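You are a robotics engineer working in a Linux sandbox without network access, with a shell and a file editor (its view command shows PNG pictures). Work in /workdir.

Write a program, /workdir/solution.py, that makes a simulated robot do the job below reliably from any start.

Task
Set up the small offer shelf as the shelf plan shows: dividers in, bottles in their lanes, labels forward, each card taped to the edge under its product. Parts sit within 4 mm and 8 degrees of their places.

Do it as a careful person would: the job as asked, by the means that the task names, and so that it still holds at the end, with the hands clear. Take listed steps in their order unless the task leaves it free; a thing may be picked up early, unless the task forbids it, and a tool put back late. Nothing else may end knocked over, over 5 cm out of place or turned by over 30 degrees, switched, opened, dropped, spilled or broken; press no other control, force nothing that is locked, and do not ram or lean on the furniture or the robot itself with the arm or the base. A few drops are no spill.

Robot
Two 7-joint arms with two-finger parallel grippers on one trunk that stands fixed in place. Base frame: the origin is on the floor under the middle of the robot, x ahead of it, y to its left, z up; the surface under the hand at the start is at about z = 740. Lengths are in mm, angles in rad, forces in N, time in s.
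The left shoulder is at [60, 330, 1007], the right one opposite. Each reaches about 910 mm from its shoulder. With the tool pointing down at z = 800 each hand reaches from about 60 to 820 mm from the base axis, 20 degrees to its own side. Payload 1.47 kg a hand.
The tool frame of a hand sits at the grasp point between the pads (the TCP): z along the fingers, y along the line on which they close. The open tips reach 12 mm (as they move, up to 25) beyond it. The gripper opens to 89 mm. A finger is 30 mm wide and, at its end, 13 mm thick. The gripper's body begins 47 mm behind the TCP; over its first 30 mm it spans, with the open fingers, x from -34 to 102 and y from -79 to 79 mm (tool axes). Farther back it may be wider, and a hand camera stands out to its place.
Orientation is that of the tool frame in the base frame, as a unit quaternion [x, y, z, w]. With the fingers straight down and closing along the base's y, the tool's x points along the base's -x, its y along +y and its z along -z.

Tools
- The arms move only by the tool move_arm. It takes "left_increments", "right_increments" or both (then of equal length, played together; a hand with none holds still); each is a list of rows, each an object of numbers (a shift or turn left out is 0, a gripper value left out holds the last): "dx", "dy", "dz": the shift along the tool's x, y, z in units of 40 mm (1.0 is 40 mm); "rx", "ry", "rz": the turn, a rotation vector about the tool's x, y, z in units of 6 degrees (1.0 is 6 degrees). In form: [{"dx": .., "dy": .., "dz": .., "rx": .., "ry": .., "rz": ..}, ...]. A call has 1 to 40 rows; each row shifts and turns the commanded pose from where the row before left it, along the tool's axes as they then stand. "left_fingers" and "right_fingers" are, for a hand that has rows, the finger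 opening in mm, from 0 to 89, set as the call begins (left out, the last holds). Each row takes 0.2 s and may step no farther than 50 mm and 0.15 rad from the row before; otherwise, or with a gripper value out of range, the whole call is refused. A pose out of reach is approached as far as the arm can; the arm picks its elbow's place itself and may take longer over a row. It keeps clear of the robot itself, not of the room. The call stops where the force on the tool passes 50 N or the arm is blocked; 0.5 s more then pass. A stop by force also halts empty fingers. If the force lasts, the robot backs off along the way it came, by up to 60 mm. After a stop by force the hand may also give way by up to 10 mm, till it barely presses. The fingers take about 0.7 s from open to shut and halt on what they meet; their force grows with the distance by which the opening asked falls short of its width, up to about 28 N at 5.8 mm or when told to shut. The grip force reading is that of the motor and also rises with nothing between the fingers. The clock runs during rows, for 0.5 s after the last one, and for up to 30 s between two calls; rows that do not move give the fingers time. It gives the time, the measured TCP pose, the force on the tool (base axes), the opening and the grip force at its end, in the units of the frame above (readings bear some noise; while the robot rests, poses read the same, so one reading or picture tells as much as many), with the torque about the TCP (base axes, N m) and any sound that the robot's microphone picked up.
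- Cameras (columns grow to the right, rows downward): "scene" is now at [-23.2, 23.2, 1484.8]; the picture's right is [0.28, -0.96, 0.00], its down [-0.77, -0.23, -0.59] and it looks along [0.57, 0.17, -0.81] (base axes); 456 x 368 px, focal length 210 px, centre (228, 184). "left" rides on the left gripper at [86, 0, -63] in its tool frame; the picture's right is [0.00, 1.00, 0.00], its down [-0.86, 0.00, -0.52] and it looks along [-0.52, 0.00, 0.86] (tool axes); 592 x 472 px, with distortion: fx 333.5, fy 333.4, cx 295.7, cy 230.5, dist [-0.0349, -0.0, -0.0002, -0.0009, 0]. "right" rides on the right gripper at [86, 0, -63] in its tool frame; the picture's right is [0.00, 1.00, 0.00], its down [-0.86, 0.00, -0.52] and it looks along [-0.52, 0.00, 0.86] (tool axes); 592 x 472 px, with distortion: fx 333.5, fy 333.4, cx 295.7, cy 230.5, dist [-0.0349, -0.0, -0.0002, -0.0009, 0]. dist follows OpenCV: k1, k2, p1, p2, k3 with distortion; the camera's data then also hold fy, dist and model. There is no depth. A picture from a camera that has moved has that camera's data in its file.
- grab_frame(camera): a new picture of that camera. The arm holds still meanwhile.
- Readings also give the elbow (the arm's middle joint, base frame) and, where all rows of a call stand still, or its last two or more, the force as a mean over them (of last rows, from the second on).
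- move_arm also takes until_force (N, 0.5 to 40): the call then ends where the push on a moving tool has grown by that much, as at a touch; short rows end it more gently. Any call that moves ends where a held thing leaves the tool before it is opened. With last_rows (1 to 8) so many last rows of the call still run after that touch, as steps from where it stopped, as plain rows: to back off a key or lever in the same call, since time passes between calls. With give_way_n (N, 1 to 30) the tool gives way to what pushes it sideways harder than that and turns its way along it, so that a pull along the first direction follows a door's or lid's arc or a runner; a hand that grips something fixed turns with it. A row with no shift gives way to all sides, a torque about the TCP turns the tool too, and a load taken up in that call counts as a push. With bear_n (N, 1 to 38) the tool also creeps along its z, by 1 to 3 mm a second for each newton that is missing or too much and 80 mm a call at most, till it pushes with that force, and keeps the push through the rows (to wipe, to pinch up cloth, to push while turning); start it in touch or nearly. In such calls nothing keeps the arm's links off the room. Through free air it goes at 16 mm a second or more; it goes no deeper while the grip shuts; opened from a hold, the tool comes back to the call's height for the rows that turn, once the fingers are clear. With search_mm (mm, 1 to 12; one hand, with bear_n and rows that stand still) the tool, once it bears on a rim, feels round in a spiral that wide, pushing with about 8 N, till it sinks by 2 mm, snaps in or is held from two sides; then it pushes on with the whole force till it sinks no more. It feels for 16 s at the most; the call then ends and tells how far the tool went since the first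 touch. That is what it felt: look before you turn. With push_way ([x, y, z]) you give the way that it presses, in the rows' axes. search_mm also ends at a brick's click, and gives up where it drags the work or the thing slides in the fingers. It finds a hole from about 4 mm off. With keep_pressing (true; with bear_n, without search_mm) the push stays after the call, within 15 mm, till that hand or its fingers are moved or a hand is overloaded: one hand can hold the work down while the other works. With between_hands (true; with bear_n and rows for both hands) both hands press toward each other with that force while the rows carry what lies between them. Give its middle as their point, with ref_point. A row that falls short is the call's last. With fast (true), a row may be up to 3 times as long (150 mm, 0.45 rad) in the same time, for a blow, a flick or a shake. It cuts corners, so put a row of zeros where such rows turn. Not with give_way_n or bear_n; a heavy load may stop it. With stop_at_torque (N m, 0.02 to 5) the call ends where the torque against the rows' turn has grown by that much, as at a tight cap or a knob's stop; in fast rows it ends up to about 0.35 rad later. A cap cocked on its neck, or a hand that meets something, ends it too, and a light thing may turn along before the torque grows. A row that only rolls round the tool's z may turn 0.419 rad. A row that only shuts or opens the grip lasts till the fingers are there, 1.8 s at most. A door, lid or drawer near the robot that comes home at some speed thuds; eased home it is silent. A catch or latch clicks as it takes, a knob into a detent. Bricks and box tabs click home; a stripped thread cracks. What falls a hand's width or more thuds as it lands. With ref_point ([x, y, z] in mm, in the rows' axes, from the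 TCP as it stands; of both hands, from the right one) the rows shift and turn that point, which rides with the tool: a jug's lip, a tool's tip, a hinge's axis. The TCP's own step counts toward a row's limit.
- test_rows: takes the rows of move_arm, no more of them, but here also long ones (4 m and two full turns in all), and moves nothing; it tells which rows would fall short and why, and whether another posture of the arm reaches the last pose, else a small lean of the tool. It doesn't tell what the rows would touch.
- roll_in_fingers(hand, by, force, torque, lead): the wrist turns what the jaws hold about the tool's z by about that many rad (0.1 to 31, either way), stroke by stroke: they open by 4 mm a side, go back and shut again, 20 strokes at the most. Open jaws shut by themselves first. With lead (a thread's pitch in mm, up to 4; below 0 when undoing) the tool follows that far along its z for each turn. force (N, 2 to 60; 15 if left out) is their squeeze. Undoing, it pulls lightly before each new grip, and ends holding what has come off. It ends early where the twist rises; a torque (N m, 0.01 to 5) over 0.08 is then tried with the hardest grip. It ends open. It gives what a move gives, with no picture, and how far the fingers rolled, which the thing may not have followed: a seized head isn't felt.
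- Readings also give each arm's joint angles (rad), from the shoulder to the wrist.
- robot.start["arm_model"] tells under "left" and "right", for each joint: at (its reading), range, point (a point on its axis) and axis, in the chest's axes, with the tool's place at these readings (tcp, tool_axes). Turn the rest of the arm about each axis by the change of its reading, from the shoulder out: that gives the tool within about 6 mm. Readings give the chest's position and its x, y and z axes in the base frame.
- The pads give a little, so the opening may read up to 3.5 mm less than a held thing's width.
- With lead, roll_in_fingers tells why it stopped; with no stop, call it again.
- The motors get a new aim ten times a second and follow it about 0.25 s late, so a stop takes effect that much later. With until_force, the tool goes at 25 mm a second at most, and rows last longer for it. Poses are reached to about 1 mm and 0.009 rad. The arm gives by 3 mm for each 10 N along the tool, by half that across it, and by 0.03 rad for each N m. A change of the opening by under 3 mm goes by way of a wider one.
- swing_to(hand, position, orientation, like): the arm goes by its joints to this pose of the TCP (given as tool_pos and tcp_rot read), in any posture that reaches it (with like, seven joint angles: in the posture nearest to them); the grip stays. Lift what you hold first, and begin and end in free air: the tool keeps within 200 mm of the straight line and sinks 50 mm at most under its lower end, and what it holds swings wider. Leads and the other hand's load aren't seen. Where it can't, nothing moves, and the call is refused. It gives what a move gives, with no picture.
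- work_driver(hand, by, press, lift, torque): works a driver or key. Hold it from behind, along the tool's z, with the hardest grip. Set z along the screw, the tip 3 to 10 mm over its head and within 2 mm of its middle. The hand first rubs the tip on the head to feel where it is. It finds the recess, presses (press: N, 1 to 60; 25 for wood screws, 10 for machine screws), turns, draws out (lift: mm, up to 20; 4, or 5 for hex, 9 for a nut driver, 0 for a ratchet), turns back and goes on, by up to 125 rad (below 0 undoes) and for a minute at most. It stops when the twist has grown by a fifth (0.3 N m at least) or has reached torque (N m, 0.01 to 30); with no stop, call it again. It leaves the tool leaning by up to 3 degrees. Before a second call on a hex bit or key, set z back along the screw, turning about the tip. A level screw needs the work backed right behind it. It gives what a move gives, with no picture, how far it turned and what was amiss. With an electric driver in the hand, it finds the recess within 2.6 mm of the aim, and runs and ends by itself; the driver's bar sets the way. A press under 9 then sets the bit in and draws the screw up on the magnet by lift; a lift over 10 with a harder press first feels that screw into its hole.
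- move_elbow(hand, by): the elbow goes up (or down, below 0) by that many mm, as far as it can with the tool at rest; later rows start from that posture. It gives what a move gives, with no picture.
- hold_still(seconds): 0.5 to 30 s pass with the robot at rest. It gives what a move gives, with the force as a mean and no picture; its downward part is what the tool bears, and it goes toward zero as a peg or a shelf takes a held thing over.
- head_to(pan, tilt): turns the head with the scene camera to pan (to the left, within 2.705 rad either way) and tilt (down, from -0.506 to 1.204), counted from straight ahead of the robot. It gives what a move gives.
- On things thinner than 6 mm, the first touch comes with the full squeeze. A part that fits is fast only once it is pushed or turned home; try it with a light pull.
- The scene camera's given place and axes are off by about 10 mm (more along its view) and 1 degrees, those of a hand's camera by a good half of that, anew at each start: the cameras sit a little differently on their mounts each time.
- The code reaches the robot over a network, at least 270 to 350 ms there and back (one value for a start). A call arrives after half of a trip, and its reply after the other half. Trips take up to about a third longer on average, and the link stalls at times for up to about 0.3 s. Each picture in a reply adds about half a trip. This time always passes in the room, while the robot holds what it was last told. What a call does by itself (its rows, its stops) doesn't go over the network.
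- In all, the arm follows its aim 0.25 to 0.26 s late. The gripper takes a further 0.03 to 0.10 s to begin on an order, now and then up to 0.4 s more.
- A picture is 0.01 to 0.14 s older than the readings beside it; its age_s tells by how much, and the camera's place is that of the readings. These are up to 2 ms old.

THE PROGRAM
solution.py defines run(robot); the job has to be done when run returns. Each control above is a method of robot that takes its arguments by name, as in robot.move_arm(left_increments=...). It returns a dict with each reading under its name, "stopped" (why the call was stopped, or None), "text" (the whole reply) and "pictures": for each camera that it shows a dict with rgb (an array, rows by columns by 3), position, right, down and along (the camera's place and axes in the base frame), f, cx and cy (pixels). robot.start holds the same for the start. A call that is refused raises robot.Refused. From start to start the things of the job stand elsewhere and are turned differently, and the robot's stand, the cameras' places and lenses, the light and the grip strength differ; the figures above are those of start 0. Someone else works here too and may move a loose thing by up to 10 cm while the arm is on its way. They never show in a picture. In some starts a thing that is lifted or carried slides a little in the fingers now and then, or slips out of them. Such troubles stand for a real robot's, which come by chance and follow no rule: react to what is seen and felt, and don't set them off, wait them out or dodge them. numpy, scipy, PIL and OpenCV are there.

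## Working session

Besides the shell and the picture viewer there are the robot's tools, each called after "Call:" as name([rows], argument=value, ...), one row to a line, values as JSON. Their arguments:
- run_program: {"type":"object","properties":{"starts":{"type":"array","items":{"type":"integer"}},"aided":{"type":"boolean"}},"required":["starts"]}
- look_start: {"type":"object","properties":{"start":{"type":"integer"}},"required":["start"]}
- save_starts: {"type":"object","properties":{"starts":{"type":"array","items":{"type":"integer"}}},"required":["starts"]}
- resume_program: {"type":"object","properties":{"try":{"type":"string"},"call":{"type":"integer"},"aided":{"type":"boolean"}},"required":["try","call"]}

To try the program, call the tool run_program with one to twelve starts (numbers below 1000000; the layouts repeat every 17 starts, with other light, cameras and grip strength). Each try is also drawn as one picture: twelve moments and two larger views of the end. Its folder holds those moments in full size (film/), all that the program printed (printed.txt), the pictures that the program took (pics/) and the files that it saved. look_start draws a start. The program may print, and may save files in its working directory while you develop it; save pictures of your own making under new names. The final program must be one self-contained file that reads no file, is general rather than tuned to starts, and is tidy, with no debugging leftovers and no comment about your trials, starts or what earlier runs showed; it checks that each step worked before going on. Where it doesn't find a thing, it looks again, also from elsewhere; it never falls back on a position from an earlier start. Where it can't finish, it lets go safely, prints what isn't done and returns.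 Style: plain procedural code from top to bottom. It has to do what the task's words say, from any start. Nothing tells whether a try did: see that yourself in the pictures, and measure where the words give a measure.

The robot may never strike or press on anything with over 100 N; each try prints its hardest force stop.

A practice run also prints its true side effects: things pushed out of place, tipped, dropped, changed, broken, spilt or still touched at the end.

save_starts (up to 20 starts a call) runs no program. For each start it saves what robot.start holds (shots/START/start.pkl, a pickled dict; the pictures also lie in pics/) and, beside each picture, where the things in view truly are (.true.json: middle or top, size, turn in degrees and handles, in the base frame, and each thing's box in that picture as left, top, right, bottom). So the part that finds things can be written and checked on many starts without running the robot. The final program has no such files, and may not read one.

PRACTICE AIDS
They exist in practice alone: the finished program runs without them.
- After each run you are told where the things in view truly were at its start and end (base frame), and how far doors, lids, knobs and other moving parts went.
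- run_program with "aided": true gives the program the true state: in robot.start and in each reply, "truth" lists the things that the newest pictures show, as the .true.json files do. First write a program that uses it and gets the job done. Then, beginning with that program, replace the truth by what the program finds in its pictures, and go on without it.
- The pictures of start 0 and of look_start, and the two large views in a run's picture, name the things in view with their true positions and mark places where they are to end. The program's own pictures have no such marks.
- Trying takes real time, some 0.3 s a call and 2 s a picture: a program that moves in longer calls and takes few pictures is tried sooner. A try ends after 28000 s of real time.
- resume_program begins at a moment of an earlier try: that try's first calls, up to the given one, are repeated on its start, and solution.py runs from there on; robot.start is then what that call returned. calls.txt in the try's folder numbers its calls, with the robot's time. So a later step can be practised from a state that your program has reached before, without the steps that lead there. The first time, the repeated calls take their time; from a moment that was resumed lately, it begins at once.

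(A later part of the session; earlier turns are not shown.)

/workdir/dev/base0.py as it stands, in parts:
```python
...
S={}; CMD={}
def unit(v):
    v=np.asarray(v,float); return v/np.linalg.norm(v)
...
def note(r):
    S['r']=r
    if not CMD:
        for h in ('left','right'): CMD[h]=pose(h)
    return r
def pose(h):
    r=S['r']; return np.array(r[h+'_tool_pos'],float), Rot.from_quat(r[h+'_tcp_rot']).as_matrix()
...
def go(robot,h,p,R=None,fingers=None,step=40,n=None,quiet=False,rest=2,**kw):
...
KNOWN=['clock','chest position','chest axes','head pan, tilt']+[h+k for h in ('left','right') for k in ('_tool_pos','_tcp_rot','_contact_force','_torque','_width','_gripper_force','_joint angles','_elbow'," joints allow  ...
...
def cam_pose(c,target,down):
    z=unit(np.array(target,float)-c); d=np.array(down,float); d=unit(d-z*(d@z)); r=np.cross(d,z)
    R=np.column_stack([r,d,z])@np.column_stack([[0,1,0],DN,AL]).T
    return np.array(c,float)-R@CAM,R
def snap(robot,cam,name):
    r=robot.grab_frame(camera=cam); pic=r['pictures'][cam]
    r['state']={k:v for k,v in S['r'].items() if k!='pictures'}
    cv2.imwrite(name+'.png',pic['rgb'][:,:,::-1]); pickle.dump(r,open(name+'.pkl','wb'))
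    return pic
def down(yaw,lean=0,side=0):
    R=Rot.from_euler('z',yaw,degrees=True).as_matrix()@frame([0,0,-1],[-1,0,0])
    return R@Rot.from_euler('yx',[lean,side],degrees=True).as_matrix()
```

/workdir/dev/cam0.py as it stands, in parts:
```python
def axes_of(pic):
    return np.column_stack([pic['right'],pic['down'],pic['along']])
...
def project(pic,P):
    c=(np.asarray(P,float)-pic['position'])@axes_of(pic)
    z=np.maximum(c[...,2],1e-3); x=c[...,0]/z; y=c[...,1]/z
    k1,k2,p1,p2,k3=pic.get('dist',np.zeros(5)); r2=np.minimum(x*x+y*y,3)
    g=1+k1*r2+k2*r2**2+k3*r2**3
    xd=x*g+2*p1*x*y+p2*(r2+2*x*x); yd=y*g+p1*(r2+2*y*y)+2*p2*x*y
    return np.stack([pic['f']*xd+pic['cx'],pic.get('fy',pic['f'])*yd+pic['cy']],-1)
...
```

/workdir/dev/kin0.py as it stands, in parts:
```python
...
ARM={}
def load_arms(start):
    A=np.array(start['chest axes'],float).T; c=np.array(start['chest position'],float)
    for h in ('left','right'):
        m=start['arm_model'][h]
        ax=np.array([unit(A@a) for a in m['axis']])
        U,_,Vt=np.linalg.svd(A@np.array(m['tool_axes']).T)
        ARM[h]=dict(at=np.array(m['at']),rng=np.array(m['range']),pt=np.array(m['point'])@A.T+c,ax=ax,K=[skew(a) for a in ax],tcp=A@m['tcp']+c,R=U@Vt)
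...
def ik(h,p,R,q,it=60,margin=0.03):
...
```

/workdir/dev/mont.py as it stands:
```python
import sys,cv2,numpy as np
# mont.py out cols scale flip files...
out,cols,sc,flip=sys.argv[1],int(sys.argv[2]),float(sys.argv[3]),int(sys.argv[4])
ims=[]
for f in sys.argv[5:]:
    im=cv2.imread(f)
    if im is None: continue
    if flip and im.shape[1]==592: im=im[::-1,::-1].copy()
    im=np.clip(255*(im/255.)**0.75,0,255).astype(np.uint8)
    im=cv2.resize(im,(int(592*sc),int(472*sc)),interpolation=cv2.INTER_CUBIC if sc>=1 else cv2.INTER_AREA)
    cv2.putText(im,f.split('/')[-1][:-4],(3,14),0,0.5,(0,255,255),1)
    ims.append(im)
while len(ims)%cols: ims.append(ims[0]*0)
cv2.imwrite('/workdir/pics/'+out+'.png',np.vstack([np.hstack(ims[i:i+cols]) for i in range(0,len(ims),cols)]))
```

View /workdir/pics/a.png

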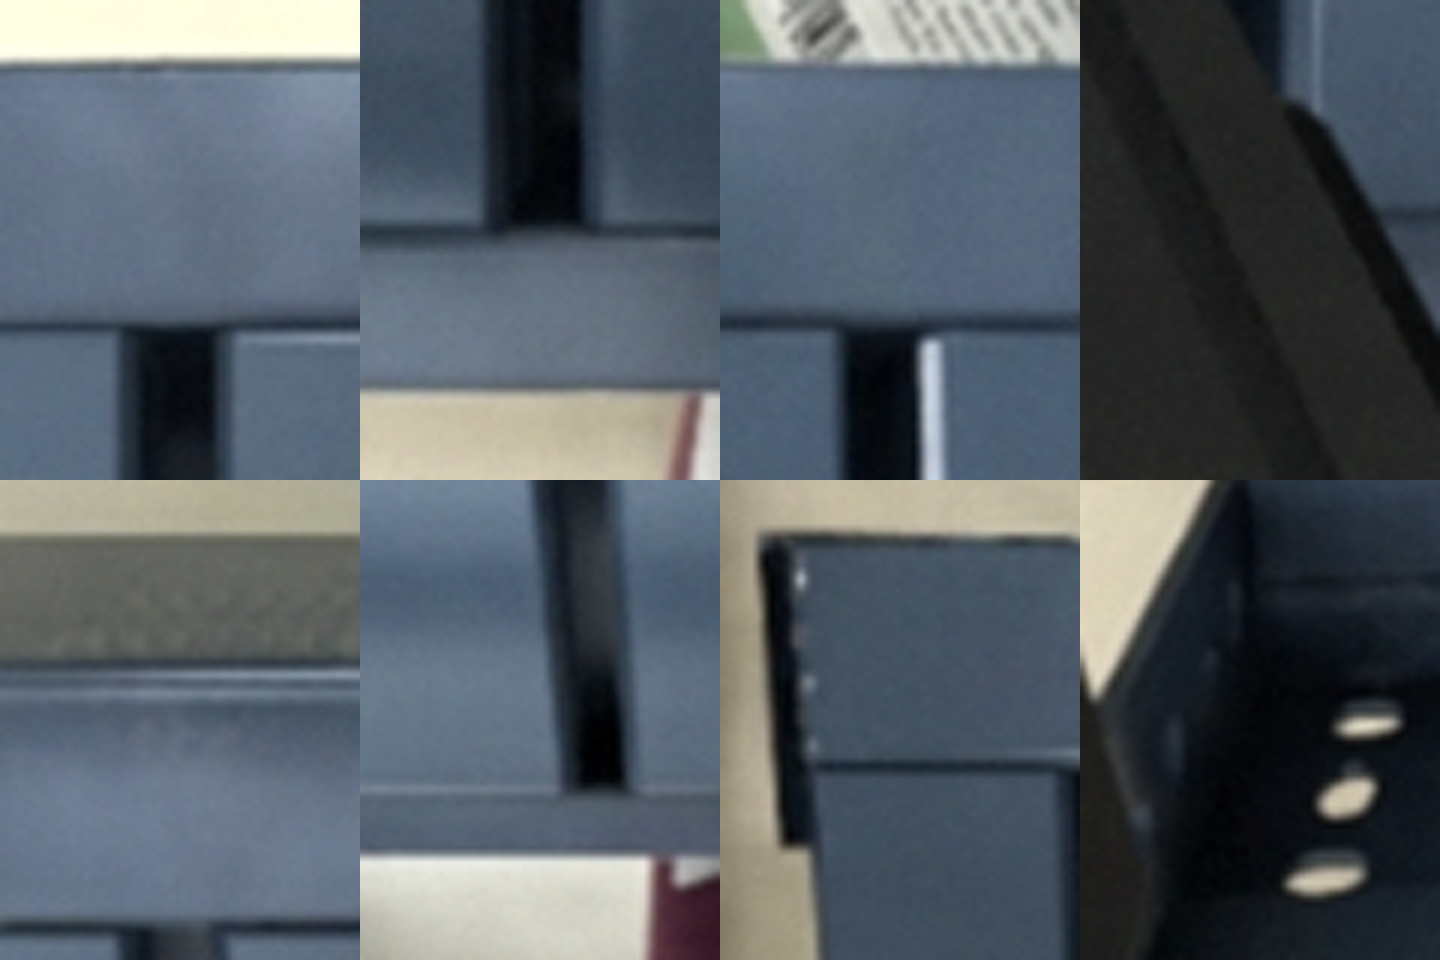

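View /workdir/pics/b.png

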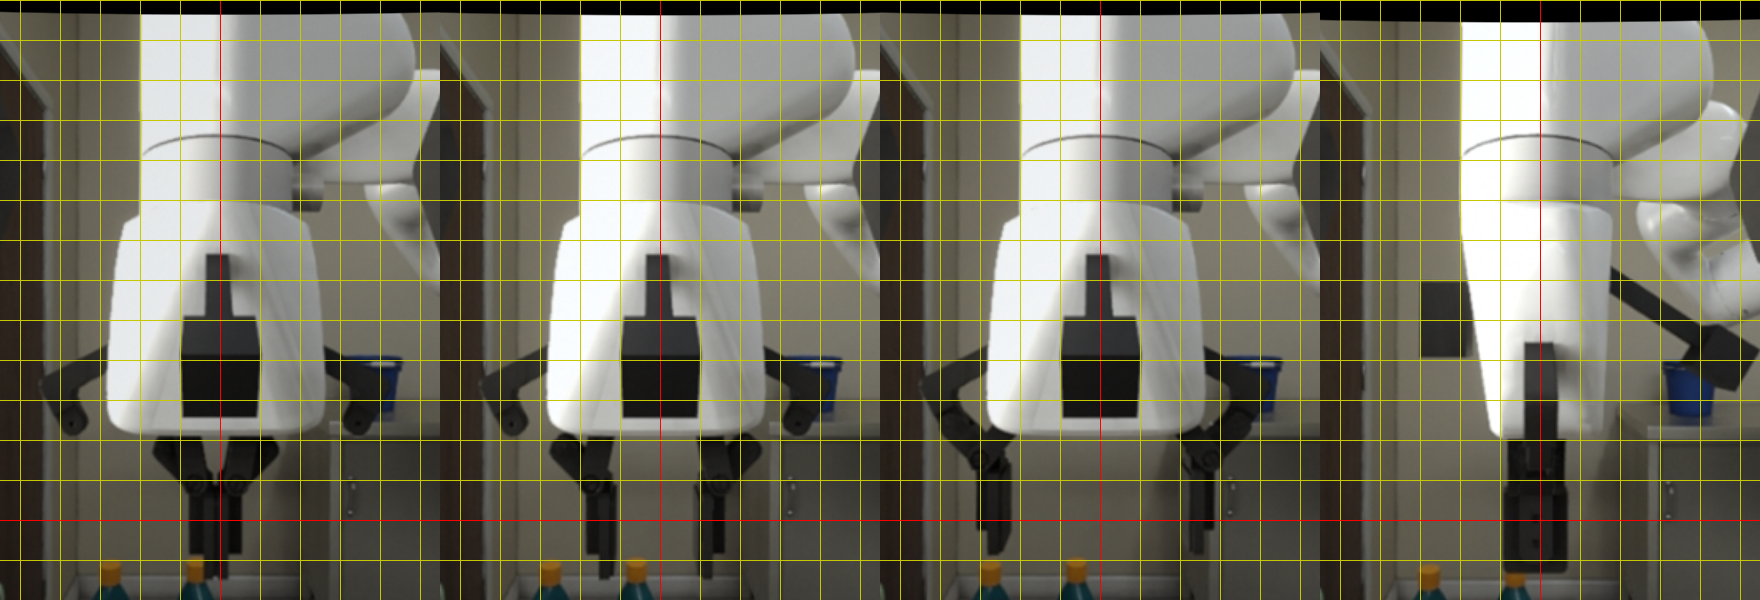

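```bash
cd /workdir; cat > dev/t2.py <<'E'
exec(open('dev/base0.py').read()); exec(open('dev/cam0.py').read())
from scipy.optimize import least_squares
from scipy.ndimage import gaussian_filter1d
import glob
np.set_printoptions(precision=2)
pics=[]
for f in sorted(glob.glob('runs/006_start0/[lr][0-5].pkl'))+['runs/005_start0/v%d.pkl'%i for i in (4,5,6)]+['runs/003_start0/v%d.pkl'%i for i in (0,1,3)]+['runs/004_start0/v%d.pkl'%i for i in (1,7)]:
    r=pickle.load(open(f,'rb')); h=list(r['pictures'])[0]; p=r['pictures'][h]; p['h']=h; p['name']=f
    p['g']=np.log(p['rgb'].astype(np.float32).mean(2)+10); pics.append(p)
def corrected(p,m):
    A=axes_of(p); A2=A@Rot.from_rotvec(m[3:6]/300).as_matrix(); q=dict(p)
    q.update(position=p['position']+A@m[:3],right=A2[:,0],down=A2[:,1],along=A2[:,2])
    if len(m)>6: q['f']=p['f']*(1+m[6]/300); q['fy']=p['fy']*(1+m[6]/300)
    return q
names=['x','y','yaw','z','pitch','half','seam','back','drop','railu','rail0','rail1','railt']
x0=np.r_[np.zeros(14),[476,137,0,846,108,3.7,20.3,144,36,142,45,62,2]]
def segs(x,cam):
    d=dict(zip(names,x[14:])); out=[]
    for k in range(-2,3):
        for s in (-1,1):
            v=k*d['pitch']+s*d['half']; out.append(([28,v,0],[125,v,0],[0,s,0],'edge'))
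    cu=cam[0]
    if cu>3: out.append(([0,-205,0],[0,205,0],[-1,0,0],'edge'))
    if cu<-3: out.append(([0,-205,-d['drop']],[0,205,-d['drop']],[0,0,-1],'edge'))
    out.append(([d['back'],-205,0],[d['back'],205,0],[1,0,0],'edge'))
    out.append(([d['seam'],-205,0],[d['seam'],205,0],[1,0,0],'line'))
    if cu<120:
        out.append(([d['railu'],-205,d['rail0']],[d['railu'],205,d['rail0']],[0,0,-1],'edge'))
        out.append(([d['railu']+d['railt'],-205,d['rail1']],[d['railu']+d['railt'],205,d['rail1']],[0,0,1],'edge'))
    return out
def model(x,p,q=None):
    d=dict(zip(names,x[14:])); R=Rot.from_euler('z',d['yaw']/300).as_matrix(); o=np.array([d['x'],d['y'],d['z']])
    cam=(p['position']-[476,137,846]); P=[];N=[];T=[];K=[];I=[]
    for i,(a,b,n,kind) in enumerate(segs(x,cam)):
        a=np.array(a);b=np.array(b); m=int(round(np.linalg.norm(b-a)/8)); t=np.linspace(0,1,m)[:,None]
        P.append(a+(b-a)*t); N+=[n]*m; T+=[unit(b-a)]*m; K+=[kind=='line']*m; I+=[i]*m
    return np.vstack(P)@R.T+o,np.array(N)@R.T,np.array(T)@R.T,np.array(K),np.array(I)
def cor(x,p): return corrected(p,x[:7] if p['h']=='left' else x[7:14])
x=x0.copy()
for it,w in enumerate([8,6,4,3,2,2,2]):
    obs=[]
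    for p in pics:
        q=cor(x,p); P,N,T,K,I=model(x,p); uv=project(q,P); t=project(q,P+T)-uv; t/=np.linalg.norm(t,axis=1)[:,None]
        n=np.c_[-t[:,1],t[:,0]]; n*=np.sign(((project(q,P+N)-uv)*n).sum(1))[:,None]
        s=np.arange(-w-2,w+2.01,.25); pr=0
        for k in (-3,-1.5,0,1.5,3):
            g=(uv[:,None]+s[None,:,None]*n[:,None]+k*t[:,None]).astype(np.float32)
            pr=pr+cv2.remap(p['g'],g[...,0],g[...,1],cv2.INTER_CUBIC)/5
        lin=np.exp(pr)
        e=np.where(K[:,None],gaussian_filter1d(lin,4,order=2,axis=1)*16,gaussian_filter1d(lin,3,order=1,axis=1)*4)[:,8:-8]/lin.mean(1)[:,None]; s=s[8:-8]
        j=e.argmax(1); ok=(j>0)&(j<len(s)-1)&(e.max(1)>np.where(K,.03,.08))&(uv[:,0]>8)&(uv[:,0]<584)&(uv[:,1]>8)&(uv[:,1]<464)
        ok&=~((uv[:,1]>305)&((uv[:,0]<175)|(uv[:,0]>415)))
        j=np.clip(j,1,len(s)-2); r=np.arange(len(j)); a,b,c=e[r,j-1],e[r,j],e[r,j+1]
        off=s[j]+.25*.5*(a-c)/np.minimum(a-2*b+c,-1e-9)
        obs.append((ok,uv+n*off[:,None],n))
    def res(x,split=False):
        out=[]
        for p,(ok,t,n) in zip(pics,obs):
            out.append(((project(cor(x,p),model(x,p)[0])-t)*n).sum(1)[ok])
        return out if split else np.concatenate(out+[(x-x0)/20])
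    x=least_squares(res,x,loss='cauchy',f_scale=max(.4,w/4),diff_step=None,max_nfev=15).x
    r=res(x); print(w,len(r),np.median(np.abs(r)),x[:7],x[7:14],dict(zip(names,x[14:].round(2).tolist())))
for p,r,o in zip(pics,res(x,True),obs):
    I=model(x,p)[4][o[0]]
    print(p['name'][5:],len(r),round(np.median(np.abs(r)),2),np.array([np.median(r[I==i]) if (I==i).sum()>3 else 0 for i in range(15)]).round(1))
np.save('dev/cal0.npy',x)
E
python3 dev/t2.py
```

```text
8 4178 0.35880986395427217 [ 4.55 -3.09  0.07 -0.66  0.23  0.3  -0.36] [-2.29  0.4   0.35  1.17  4.37  0.5  -1.69] {'x': 471.33, 'y': 140.82, 'yaw': 0.27, 'z': 844.31, 'pitch': 107.89, 'half': 3.64, 'seam': 21.13, 'back': 148.71, 'drop': 33.59, 'railu': 146.71, 'rail0': 40.81, 'rail1': 58.18, 'railt': 1.58}
6 4292 0.33929336791394743 [ 4.86 -3.21 -0.13 -0.7   0.15  0.39 -0.18] [-2.01  0.04 -0.07  0.91  4.29  0.53 -1.48] {'x': 471.17, 'y': 141.08, 'yaw': 0.09, 'z': 844.31, 'pitch': 107.89, 'half': 3.67, 'seam': 21.15, 'back': 148.77, 'drop': 33.57, 'railu': 146.74, 'rail0': 40.83, 'rail1': 58.33, 'railt': 0.91}
4 4247 0.3095036417591416 [ 4.96 -3.18 -0.3  -0.7   0.07  0.45 -0.05] [-2.06 -0.1  -0.62  0.74  4.34  0.51 -1.  ] {'x': 471.13, 'y': 141.09, 'yaw': -0.01, 'z': 844.36, 'pitch': 107.89, 'half': 3.67, 'seam': 21.18, 'back': 148.83, 'drop': 33.53, 'railu': 146.8, 'rail0': 40.84, 'rail1': 58.51, 'railt': 0.13}
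3 4220 0.29233879705797994 [ 5.02 -3.15 -0.38 -0.69  0.03  0.48  0.  ] [-2.1  -0.17 -0.68  0.67  4.37  0.5  -1.01] {'x': 471.1, 'y': 141.08, 'yaw': -0.05, 'z': 844.38, 'pitch': 107.9, 'half': 3.68, 'seam': 21.18, 'back': 148.85, 'drop': 33.51, 'railu': 146.83, 'rail0': 40.85, 'rail1': 58.53, 'railt': -0.1}
2 4085 0.2630449461716159 [ 5.03 -3.15 -0.46 -0.7   0.04  0.53  0.03] [-2.15 -0.26 -0.79  0.6   4.41  0.49 -0.99] {'x': 471.06, 'y': 141.05, 'yaw': -0.11, 'z': 844.39, 'pitch': 107.91, 'half': 3.7, 'seam': 21.2, 'back': 148.93, 'drop': 33.46, 'railu': 146.87, 'rail0': 40.89, 'rail1': 58.54, 'railt': -0.24}
2 4077 0.26024011244724443 [ 5.04 -3.15 -0.47 -0.7   0.04  0.54  0.04] [-2.16 -0.26 -0.78  0.6   4.42  0.49 -0.99] {'x': 471.05, 'y': 141.04, 'yaw': -0.11, 'z': 844.38, 'pitch': 107.91, 'half': 3.7, 'seam': 21.21, 'back': 148.93, 'drop': 33.46, 'railu': 146.88, 'rail0': 40.89, 'rail1': 58.54, 'railt': -0.25}
2 4077 0.2606428345879542 [ 5.04 -3.15 -0.47 -0.7   0.03  0.54  0.04] [-2.16 -0.26 -0.78  0.6   4.42  0.49 -0.99] {'x': 471.05, 'y': 141.04, 'yaw': -0.11, 'z': 844.38, 'pitch': 107.91, 'half': 3.7, 'seam': 21.21, 'back': 148.93, 'drop': 33.46, 'railu': 146.88, 'rail0': 40.89, 'rail1': 58.54, 'railt': -0.25}
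006_start0/l0.pkl 257 0.28 [ 0.4 -0.1 -0.1 -0.5 -0.5 -1.4  0.3  0.2  1.   0.5  1.7 -0.1 -0.2  0.2 -0.2]
006_start0/l1.pkl 357 0.3 [-0.3 -0.4 -0.3 -0.7 -0.4 -0.3  1.2  0.4  0.8  0.7  0.3  0.3 -0.1  0.  -0.3]
006_start0/l2.pkl 260 0.21 [ 0.   0.   0.9  0.1 -0.  -0.3 -0.3 -1.1 -0.  -0.2 -0.5 -0.   0.3  0.2  0.1]
006_start0/l3.pkl 208 0.26 [-0.3 -0.8 -0.4  0.2  0.4  0.5  0.9  0.9  0.   0.   0.1  0.2 -0.1  0.3  0. ]
006_start0/l4.pkl 296 0.19 [ 0.   0.  -0.3  0.2  0.7  0.6  0.6  0.8  0.5  0.6 -0.1 -0.1  0.1 -0.   0.1]
006_start0/l5.pkl 274 0.24 [-0.8 -0.4  0.2 -0.8  0.3 -0.6  1.   0.2  1.1  0.   0.1 -0.5  0.2 -0.1 -0.2]
006_start0/r0.pkl 270 0.26 [-0.2 -0.3 -0.4 -1.2  0.4  0.   1.   0.3  1.2  0.2 -0.1 -0.2 -0.2  0.4 -0.2]
006_start0/r1.pkl 347 0.31 [-0.5 -0.4 -0.2  0.1  1.   0.7  0.5  0.8  0.2  0.6  0.3  0.4 -0.  -0.1 -0.3]
006_start0/r2.pkl 289 0.23 [-1.6 -1.  -0.3  1.5 -0.   1.2  0.   0.5  0.1 -0.2  0.1  0.2 -0.  -0.2  0. ]
006_start0/r3.pkl 163 0.21 [-0.4 -0.7  0.2  0.5  1.2  0.9  0.   0.   0.   0.  -0.1 -0.2  0.1  0.1  0.1]
005_start0/v4.pkl 135 0.35 [ 0.   0.   0.  -1.3 -0.5 -0.2  1.2  0.3  0.   0.   0.5 -0.   0.1 -0.1  0. ]
005_start0/v5.pkl 206 0.31 [ 0.   0.  -0.5 -1.4  0.1  0.   0.  -0.1  0.   0.  -0.5  0.3 -0.2  0.1 -1.4]
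005_start0/v6.pkl 192 0.48 [ 0.   0.  -0.8 -0.4  1.2  0.6  1.3  1.1  0.   0.  -0.3 -0.2 -0.7  0.   0.3]
003_start0/v0.pkl 247 0.22 [ 0.  -0.3 -0.2 -0.7 -0.3 -0.5  0.   0.4  1.3  0.8 -0.1 -0.   0.1 -0.1  0.3]
003_start0/v1.pkl 68 0.32 [ 0.   0.   0.   0.  -0.  -0.4  1.5  0.3  0.   0.  -0.1  0.  -0.7  0.   0. ]
003_start0/v3.pkl 228 0.25 [ 0.   0.   0.   0.   1.1  0.2  0.9  0.7  0.9  0.9  0.2  0.3 -0.1 -0.2  0.1]
004_start0/v1.pkl 47 0.3 [ 0.   0.   0.   0.   0.   0.   0.   0.   0.   0.   0.2  0.  -0.8  0.   0. ]
004_start0/v7.pkl 206 0.26 [-0.2  1.1 -0.3 -0.1  0.3 -1.1 -0.1 -1.1  0.   0.   0.   0.1 -0.2  0.2  0.6]
```

```bash
cd /workdir && cat > dev/x1.py <<'E'
def fine(robot,h,p,R=None,**kw):
    R=CMD[h][1] if R is None else R; p=np.array(p,float)
    r=go(robot,h,p,R,quiet=True,**kw)
    for i in range(3):
        p1,R1=pose(h)
        if np.linalg.norm(p1-p)<1.0: break
        CMD[h]=(p1,R1); r=go(robot,h,p,R,quiet=True)
    print(h,'fine',p,pose(h)[0]-p,i,r[h+'_joint angles'],r[h+'_contact_force'],r[h+'_width'])
def run(robot):
    note(robot.start)
    def look(h,name,c,t,d):
        p,R=cam_pose(np.array(c,float),t,d)
        r=go(robot,h,p,R,rest=3); print(r[h+'_joint angles']); snap(robot,h,name)
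    h='right'
    go(robot,h,[400,-200,1100],down(90),fingers=0)
    fine(robot,h,[540,-20,900],down(170))
    go(robot,h,[540,-20,860],until_force=3,step=2)
    print('touch',pose(h)[0])
    go(robot,h,[540,-20,950])
    fine(robot,h,[344,-190,870],down(85),fingers=30)
    snap(robot,h,'d0')
    fine(robot,h,[344,-190,802])
    go(robot,h,None,fingers=0,rest=5)
    snap(robot,h,'d1')
    go(robot,h,[344,-190,960],step=20)
    snap(robot,h,'d2')
    fine(robot,h,[471+78,33,910],down(180))
    snap(robot,h,'d3')
    look('left','o0',[400,170,950],[549,33,860],[1,-1,0])
    go(robot,h,[549,33,880],until_force=8,step=2)
    print('touch',pose(h)[0])
    snap(robot,h,'d4'); snap(robot,'left','o1')
    go(robot,h,None,fingers=30,rest=5)
    go(robot,h,[549,33,960])
    snap(robot,h,'d5'); snap(robot,'left','o2')
E
cat dev/base0.py dev/x1.py > solution.py
```

```text
(no output)
```

Call:
run_program(starts=[0])

```text
start 0: the program ran to its end; ended at 88 s after 41 calls; force stops 0; side effects: none; picture: runs/007_start0/film.png
truly, at the start (base frame, mm): shelf divider middle [344.0, -190.0, 775.0], turned -5.0 degrees; shelf divider middle [393.0, -194.0, 775.0], turned -5.0 degrees; shelf divider middle [443.0, -199.0, 775.0], turned -5.0 degrees; shelf divider middle [493.0, -203.0, 775.0], turned -5.0 degrees; shelf divider middle [543.0, -207.0, 775.0], turned -5.0 degrees; small floor wash bottle middle [776.0, 468.0, 816.0], turned -133.0 degrees; small floor wash bottle middle [654.0, 454.0, 816.0], turned 163.0 degrees; small surface cleaner bottle middle [698.0, 539.0, 816.0], turned -15.0 degrees; small surface cleaner bottle middle [431.0, 301.0, 816.0], turned -151.0 degrees; small bath cleaner bottle middle [664.0, 173.0, 816.0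], turned 113.0 degrees; small bath cleaner bottle middle [501.0, 426.0, 816.0], turned 168.0 degrees; small toilet gel bottle middle [419.0, 544.0, 816.0], turned 44.0 degrees; small toilet gel bottle middle [530.0, 536.0, 816.0], turned -27.0 degrees; floor wash card middle [321.0, 88.0, 778.0], turned -92.0 degrees; surface cleaner card middle [328.0, 311.0, 778.0], turned -92.0 degrees; bath cleaner card middle [317.0, -24.0, 778.0], turned -92.0 degrees
truly, at the end (base frame, mm): shelf divider middle [344.0, -190.0, 775.0], turned -5.0 degrees; shelf divider middle [393.0, -194.0, 775.0], turned -5.0 degrees; shelf divider middle [443.0, -199.0, 775.0], turned -5.0 degrees; shelf divider middle [493.0, -203.0, 775.0], turned -5.0 degrees; shelf divider middle [543.0, -207.0, 775.0], turned -5.0 degrees; small floor wash bottle middle [776.0, 468.0, 816.0], turned -133.0 degrees; small surface cleaner bottle middle [698.0, 539.0, 816.0], turned -15.0 degrees; small surface cleaner bottle middle [431.0, 301.0, 816.0], turned -151.0 degrees; small bath cleaner bottle middle [664.0, 173.0, 816.0], turned 113.0 degrees; small bath cleaner bottle middle [501.0, 426.0, 816.0], turned 168.0 degrees; small toilet gel bottle middle [419.0, 544.0, 816.0], turned 44.0 degrees; small toilet gel bottle middle [530.0, 536.0, 816.0], turned -27.0 degrees; floor wash card middle [321.0, 88.0, 778.0], turned -92.0 degrees; surface cleaner card middle [328.0, 311.0, 778.0], turned -92.0 degrees; bath cleaner card middle [317.0, -24.0, 778.0], turned -92.0 degrees; toilet gel card middle [324.0, 199.0, 778.0], turned -92.0 degrees
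1, 0.4] w 0.0 22.3 None t 4.4 ['left_mean force: [0.07, 0.03, -0.32]', 'right_mean force: [0.19, -0.93, -0.1]']
right fine [540. -20. 900.] [-138.3 -176.7  194.2] 2 [2.847, -1.696, -0.401, 1.848, -1.248, 2.721, -3.056] [0.1, -0.7, -0.1] 0.0
right go [540. -20. 860.] err [-133.3 -155.1  208.7] rot [-0.   0.2  0.2] F [-0.1, 0.3, -0.9] w 0.0 22.9 None t 46.3 ['left_mean force: [-0.11, -0.09, -0.37]', 'right_mean force: [0.14, 0.31, 0.07]']
touch [ 406.7 -175.1 1068.7]
right go [540. -20. 950.] err [-133.3 -155.1  118.8] rot [ 0.   0.  -0.2] F [-0.3, 0.0, -0.5] w 0.0 22.8 None t 47.4 ["right hand out of reach, approached as far as the arm can: row 1 (row 1: the arm would meet the robot's body; short by 38.0 mm and 0.0 rad)"]
right fine [ 344. -190.  870.] [-0.6  3.4  5.3] 2 [2.215, -2.019, -1.049, 2.546, -1.405, 2.234, -3.061] [0.4, -0.7, -0.9] 29.9
right fine [ 344. -190.  802.] [-4.   5.7 50.6] 2 [2.162, -2.03, -1.138, 2.587, -1.466, 2.197, -3.061] [-0.4, -0.4, 0.3] 29.9
right go [ 340.  -184.3  852.6] err [0. 0. 0.] rot [0. 0. 0.] F [-0.2, 0.4, 0.1] w 0.0 23.0 None t 60.1 ['left_mean force: [0.01, -0.17, 0.11]', 'right_mean force: [0.04, 0.08, -0.22]']
right go [ 344. -190.  960.] err [0.4 1.4 1.6] rot [-0.4  0.3 -0. ] F [0.3, 0.4, -0.3] w 0.0 22.9 None t 63.2 ['left_mean force: [0.42, -0.3, 0.28]', 'right_mean force: [-0.47, -0.01, 0.53]']
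right fine [549.  33. 910.] [-185.6 -196.8   46.8] 2 [2.665, -2.016, -0.688, 2.279, -1.333, 2.534, -3.06] [-0.3, 0.7, -0.2] 0.0
left go [475.5  94.8 947.3] err [1.  0.4 0.2] rot [-0.1  0.2  0.1] F [-0.4, 0.1, 0.1] w 89.0 0.2 None t 72.4 ['left_mean force: [0.36, -0.15, 0.11]', 'right_mean force: [0.19, -0.11, 0.04]']
[1.396, -0.365, -0.984, 2.58, -0.663, 0.211, -2.991]
right go [549.  33. 880.] err [-168.2 -165.3   70. ] rot [-0.9 -0.1 -1. ] F [0.3, -0.7, -0.9] w 0.0 23.0 None t 81.9 ['right hand out of reach, approached as far as the arm can: row 6 (row 6: joint 2, 7 at its end (1 is at the shoulder); short by 4.0 mm and 0.0 rad)']
touch [ 380.8 -132.3  950. ]
right go [ 380.8 -132.3  950. ] err [ 0.  -0.2  0.1] rot [-0.1  0.2 -0.4] F [-0.6, 0.0, 0.1] w 29.9 0.0 None t 85.6 ['left_mean force: [0.01, 0.08, 0.2]', 'right_mean force: [0.15, 0.12, -0.05]']
right go [549.  33. 960.] err [-163.8 -158.7  -10.4] rot [ 0.3  1.  -0.9] F [0.6, -1.3, -0.3] w 29.9 0.0 None t 86.7 ['right hand out of reach, approached as far as the arm can: row 1 (row 1: joint 2, 7 at its end (1 is at the shoulder); short by 31.0 mm and 0.017 rad)']
```

```bash
cd /workdir && cat > dev/mot0.py <<'E'
SIDE={'left':1,'right':-1}
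def wrap(a): return (a+np.pi)%(2*np.pi)-np.pi
def rotv(v): return cv2.Rodrigues(np.asarray(v,float))[0]
def rotz(a): return rotv([0,0,a])
DOWN=np.diag([1.,-1,-1])
def bearing(h,p):
    d=p-ARM[h]['pt'][0]; return np.arctan2(d[1],d[0])
def split(h,p,R):
    z=R[:,2]; ax=np.cross([0,0,-1],z); s=np.linalg.norm(ax)
    lean=ax/max(s,1e-9)*np.arctan2(s,-z[2]); x=rotv(-lean)@R[:,0]
    return lean,wrap(np.arctan2(x[1],x[0])-bearing(h,p))
def between(h,a,b,step=40,turn=0.13):
    (p0,R0),(p1,R1)=a,b; l0,r0=split(h,p0,R0); l1,r1=split(h,p1,R1)
    y0=r0+bearing(h,p0); y1=r1+bearing(h,p1)
    n=max(1,int(np.ceil(max(np.linalg.norm(p1-p0)/step,(np.linalg.norm(l1-l0)+abs(y1-y0))/turn))))
    return [(p0+(p1-p0)*t,rotv(l0+(l1-l0)*t)@rotz(y0+(y1-y0)*t)@DOWN) for t in np.arange(1,n+1)/n]
def posture(h,p,R):
    s=SIDE[h]; lean,roll=split(h,p,R)
    return ik(h,p,R,[-s*bearing(h,p-200*R[:,2]),0.2,0,1.6,0,1.3,s*roll],margin=0.1)
def joints(h): return np.array(S['r'][h+'_joint angles'])
def play(robot,h,poses,fingers=None,rest=2,**kw):
    p,R=CMD[h]; rows=[]; q=joints(h)
    for p1,R1 in poses:
        d=R.T@(p1-p)/40; w=cv2.Rodrigues(R.T@R1)[0].ravel()/np.radians(6); p,R=p1,R1
        rows.append(dict(zip(('dx','dy','dz','rx','ry','rz'),map(float,np.r_[d,w]))))
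        q,ok=ik(h,p,R,q)
    rows+=[{'dx':0.}]*rest
    while rows:
        a={h+'_increments':rows[:40]}; rows=rows[40:]
        if fingers is not None: a[h+'_fingers']=fingers
        r=note(robot.move_arm(**a,**kw))
        if r['stopped']: break
    p1,R1=pose(h)
    extra=[l for l in r['text'].split('\n') if l.split(':')[0] not in KNOWN and 'mean force' not in l]
    CMD[h]=(p1,R1) if r['stopped'] or extra else (p,R)
    print(h[0],p,'err',p1-p,'rot',np.degrees(Rot.from_matrix(R1@R.T).as_rotvec()),'F',r[h+'_contact_force'],'w',r[h+'_width'],r[h+'_gripper_force'],r['stopped'],'t',r['clock'],extra,'q',joints(h).round(2).tolist(),'dq %.2f'%np.abs(q-joints(h)).max())
    return r
def go(robot,h,p,R=None,step=40,**kw):
    R=CMD[h][1] if R is None else R; p=np.array(CMD[h][0] if p is None else p,float)
    return play(robot,h,between(h,CMD[h],(p,R),step),**kw)
def dn(yaw,lean=(0,0)):
    return rotv(np.radians([*lean,0]))@rotz(np.radians(yaw))@DOWN
def look(robot,h,name,c,t,d):
    p,R=cam_pose(np.array(c,float),t,d)
    go(robot,h,p,R,rest=3); return snap(robot,h,name)
E
cat > dev/x1.py <<'E'
def run(robot):
    note(robot.start); load_arms(robot.start)
    h='right'
    go(robot,h,[400,-200,1100],dn(90),fingers=0)
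    go(robot,h,[540,-20,890],dn(0))
    go(robot,h,[540,-20,860],until_force=3,step=2)
    go(robot,h,[540,-20,950])
    go(robot,h,[344,-190,870],dn(85),fingers=30)
    snap(robot,h,'d0')
    go(robot,h,[344,-190,802])
    go(robot,h,None,fingers=0,rest=5)
    snap(robot,h,'d1')
    go(robot,h,[344,-190,960],step=20)
    snap(robot,h,'d2')
    go(robot,h,[471+78,33,910],dn(0))
    snap(robot,h,'d3')
    look(robot,'left','o0',[400,170,950],[549,33,860],[1,-1,0])
    go(robot,h,[549,33,880],until_force=8,step=2)
    snap(robot,h,'d4'); snap(robot,'left','o1')
    go(robot,h,None,fingers=30,rest=5)
    go(robot,h,[549,33,960])
    snap(robot,h,'d5'); snap(robot,'left','o2')
E
cat dev/base0.py dev/kin0.py dev/mot0.py dev/x1.py > solution.py
```

```text
(no output)
```

Call:
run_program(starts=[0])

```text
start 0: the program ran to its end; ended at 54 s after 23 calls; force stops 0; side effects: none; picture: runs/008_start0/film.png
truly, at the start (base frame, mm): shelf divider middle [344.0, -190.0, 775.0], turned -5.0 degrees; shelf divider middle [393.0, -194.0, 775.0], turned -5.0 degrees; shelf divider middle [443.0, -199.0, 775.0], turned -5.0 degrees; shelf divider middle [493.0, -203.0, 775.0], turned -5.0 degrees; shelf divider middle [543.0, -207.0, 775.0], turned -5.0 degrees; small floor wash bottle middle [776.0, 468.0, 816.0], turned -133.0 degrees; small floor wash bottle middle [654.0, 454.0, 816.0], turned 163.0 degrees; small surface cleaner bottle middle [698.0, 539.0, 816.0], turned -15.0 degrees; small surface cleaner bottle middle [431.0, 301.0, 816.0], turned -151.0 degrees; small bath cleaner bottle middle [664.0, 173.0, 816.0], turned 113.0 degrees; small bath cleaner bottle middle [501.0, 426.0, 816.0], turned 168.0 degrees; small toilet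 gel bottle middle [419.0, 544.0, 816.0], turned 44.0 degrees; small toilet gel bottle middle [530.0, 536.0, 816.0], turned -27.0 degrees; floor wash card middle [321.0, 88.0, 778.0], turned -92.0 degrees; surface cleaner card middle [328.0, 311.0, 778.0], turned -92.0 degrees; bath cleaner card middle [317.0, -24.0, 778.0], turned -92.0 degrees
truly, at the end (base frame, mm): shelf divider middle [548.0, 34.0, 860.0], turned -90.0 degrees; shelf divider middle [391.0, -194.0, 775.0], turned -5.0 degrees; shelf divider middle [441.0, -198.0, 775.0], turned -5.0 degrees; shelf divider middle [491.0, -203.0, 775.0], turned -5.0 degrees; shelf divider middle [541.0, -207.0, 775.0], turned -5.0 degrees; small floor wash bottle middle [776.0, 468.0, 816.0], turned -133.0 degrees; small floor wash bottle middle [654.0, 454.0, 816.0], turned 163.0 degrees; small surface cleaner bottle middle [698.0, 539.0, 816.0], turned -15.0 degrees; small surface cleaner bottle middle [431.0, 301.0, 816.0], turned -151.0 degrees; small bath cleaner bottle middle [664.0, 173.0, 816.0], turned 113.0 degrees; small toilet gel bottle middle [419.0, 544.0, 816.0], turned 44.0 degrees; floor wash card middle [321.0, 88.0, 778.0], turned -92.0 degrees; surface cleaner card middle [328.0, 311.0, 778.0], turned -92.0 degrees; bath cleaner card middle [317.0, -24.0, 778.0], turned -92.0 degrees; toilet gel card middle [324.0, 199.0, 778.0], turned -92.0 degrees; card holder middle [323.0, 143.0, 750.0], turned -92.0 degrees
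0.2, 0.0, 0.6] w 0.0 22.9 None t 7.8 [] q [0.33, 0.42, 0.28, 1.74, -0.14, 1.0, 0.66] dq 0.02
r [540. -20. 860.] err [0.5 0.6 9.4] rot [0.  0.  0.1] F [0.0, 0.1, 1.1] w 0.0 22.6 stopped in row 12 (right hand): the force on the tool changed by as much as was asked; the commanded pose now lies on the row's line, as far along as the tool got t 11.1 ["stopped in row 12 (right hand): the force on the tool changed by as much as was asked; the commanded pose now lies on the row's line, as far along as the tool got"] q [0.34, 0.45, 0.28, 1.74, -0.15, 0.96, 0.67] dq 0.02
r [540. -20. 950.] err [-0.4  0.   1.5] rot [ 0.  -0.1  0. ] F [0.0, 0.0, -0.4] w 0.0 22.7 None t 13.1 [] q [0.33, 0.36, 0.29, 1.63, -0.11, 1.16, 0.65] dq 0.00
r [ 344. -190.  870.] err [0.5 1.2 0.9] rot [-0.  -0.2 -0.4] F [0.0, 0.6, -0.5] w 30.1 0.2 None t 16.8 [] q [0.27, -0.39, 0.19, 2.71, 0.1, 0.81, -1.09] dq 0.02
r [ 344. -190.  802.] err [-2.1  1.  -1.1] rot [-0.  -0.2  0.1] F [0.5, 0.6, -0.3] w 30.1 0.1 None t 19.1 [] q [0.26, -0.18, 0.21, 2.79, 0.08, 0.52, -1.08] dq 0.01
r [ 344. -190.  802.] err [-2.1  0.9 -1.2] rot [-0.  -0.2  0.1] F [-0.7, -0.3, -0.2] w 5.0 26.5 None t 21.6 [] q [0.26, -0.18, 0.21, 2.79, 0.08, 0.52, -1.08] dq 0.01
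r [ 344. -190.  960.] err [-0.5 -0.5 -0.2] rot [ 0.1 -0.1  0.1] F [-0.5, 0.9, -0.1] w 5.0 26.6 None t 25.2 [] q [0.28, -0.54, 0.16, 2.55, 0.09, 1.12, -1.11] dq 0.01
r [549.  33. 910.] err [-0.3 -0.2  0.7] rot [-0.1 -0.2  0.2] F [-0.1, 0.4, 0.0] w 5.0 26.0 None t 29.5 [] q [0.41, 0.53, 0.29, 1.5, -0.17, 1.13, 0.74] dq 0.03
l [475.5  94.8 947.3] err [-1.1 -1.  -1.1] rot [-0.1  0.2  0.3] F [0.1, -0.6, 0.0] w 89.0 0.1 None t 42.3 [] q [-0.01, -0.26, 0.58, 2.57, 0.78, 0.24, 2.22] dq 0.04
r [549.  33. 880.] err [-0.3  0.3  5.6] rot [0.2 0.  0.1] F [0.6, 0.6, 0.2] w 5.0 26.0 stopped in row 17 (right hand): the force on the tool changed by as much as was asked; the commanded pose now lies on the row's line, as far along as the tool got t 47.2 ["stopped in row 17 (right hand): the force on the tool changed by as much as was asked; the commanded pose now lies on the row's line, as far along as the tool got"] q [0.41, 0.56, 0.29, 1.54, -0.17, 1.07, 0.74] dq 0.01
r [548.7  33.3 885.6] err [0.  0.1 0. ] rot [-0. -0.  0.] F [0.0, 0.5, -0.3] w 30.3 0.1 None t 51.1 [] q [0.41, 0.56, 0.29, 1.54, -0.17, 1.07, 0.74] dq 0.00
r [549.  33. 960.] err [ 0.   3.4 -1.5] rot [ 0.  -0.1 -0. ] F [-0.4, 0.3, -0.4] w 30.3 0.1 None t 52.8 [] q [0.42, 0.51, 0.3, 1.4, -0.15, 1.25, 0.73] dq 0.01
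```

```bash
cd /workdir; python3 dev/mont.py a 3 1 0 runs/008_start0/[do]?.png
```

```text
(no output)
```

View /workdir/pics/a.png

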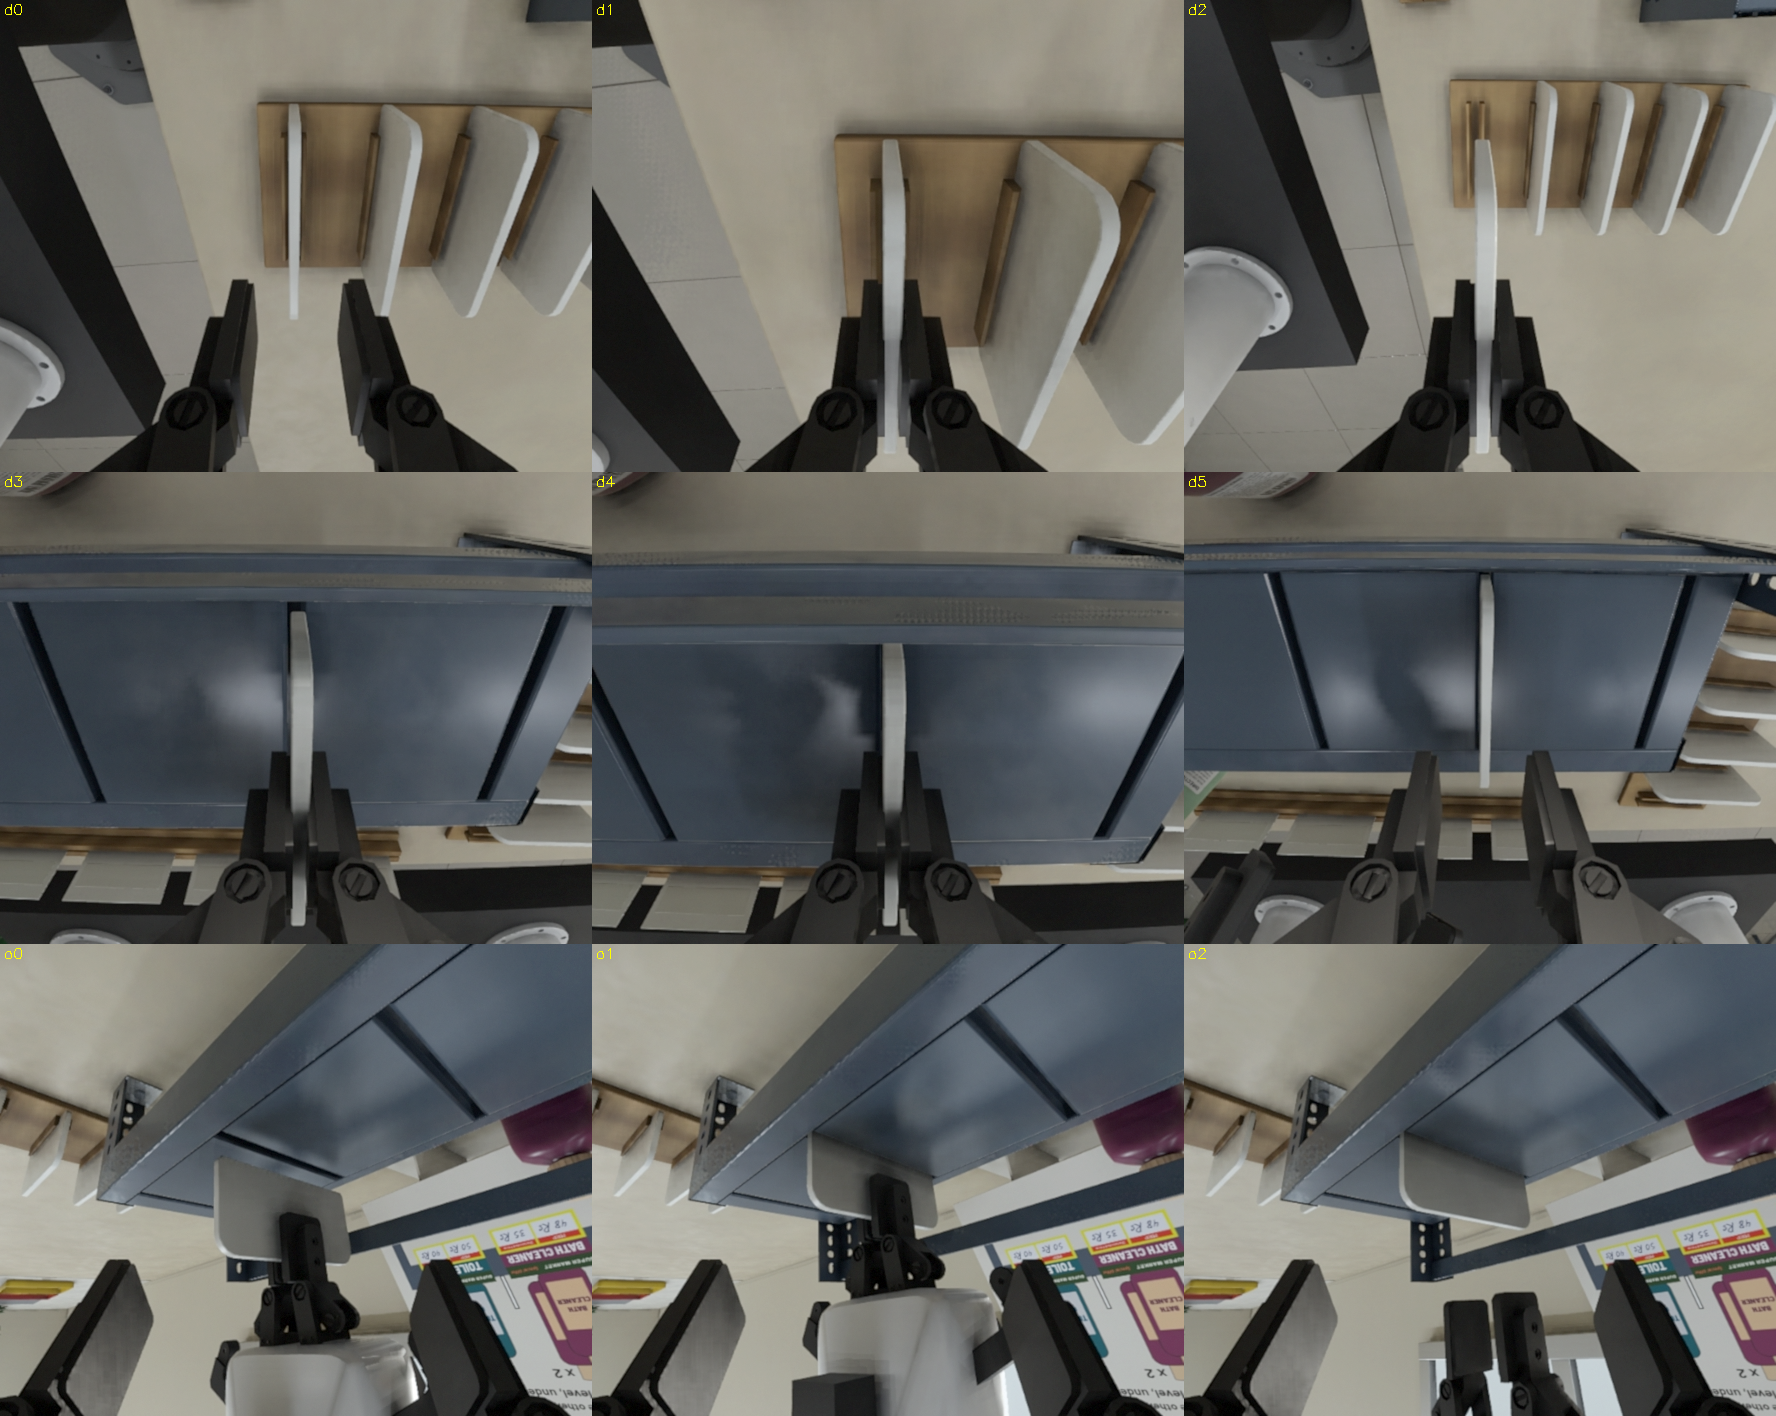

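```bash
cd /workdir && cat > dev/x1.py <<'E'
def run(robot):
    note(robot.start); load_arms(robot.start)
    h='right'
    go(robot,h,[400,-100,1100],dn(88),fingers=16)
    go(robot,h,[316.5,-24,870])
    snap(robot,h,'d0')
    go(robot,h,[316.5,-24,829],step=10)
    look(robot,'left','o0',[420,120,900],[317,-24,830],[0,0,1])
    go(robot,h,None,fingers=0,rest=5)
    snap(robot,h,'d1'); snap(robot,'left','o1')
    go(robot,h,[316.5,-24,890],step=8)
    snap(robot,h,'d2'); snap(robot,'left','o2')
    go(robot,'left',[400,250,1000])
    go(robot,h,[455,87,871.5],dn(90))
    look(robot,'left','o3',[400,230,950],[471,87,840],[0,0,1])
    snap(robot,h,'d3')
    for x in (463,466,467,468,469,470,471,472,473):
        r=go(robot,h,[x,87,871.5],rest=4); print(r['right_mean force'],r['right_torque'])
        if x in (469,471,473): snap(robot,h,'d4_%d'%x); snap(robot,'left','o4_%d'%x)
    go(robot,h,None,fingers=16,rest=5)
    go(robot,h,[471,87,930])
    snap(robot,h,'d5'); snap(robot,'left','o5')
    note(robot.hold_still(seconds=20)); snap(robot,'left','o6')
E
cat dev/base0.py dev/kin0.py dev/mot0.py dev/x1.py > solution.py
```

```text
(no output)
```

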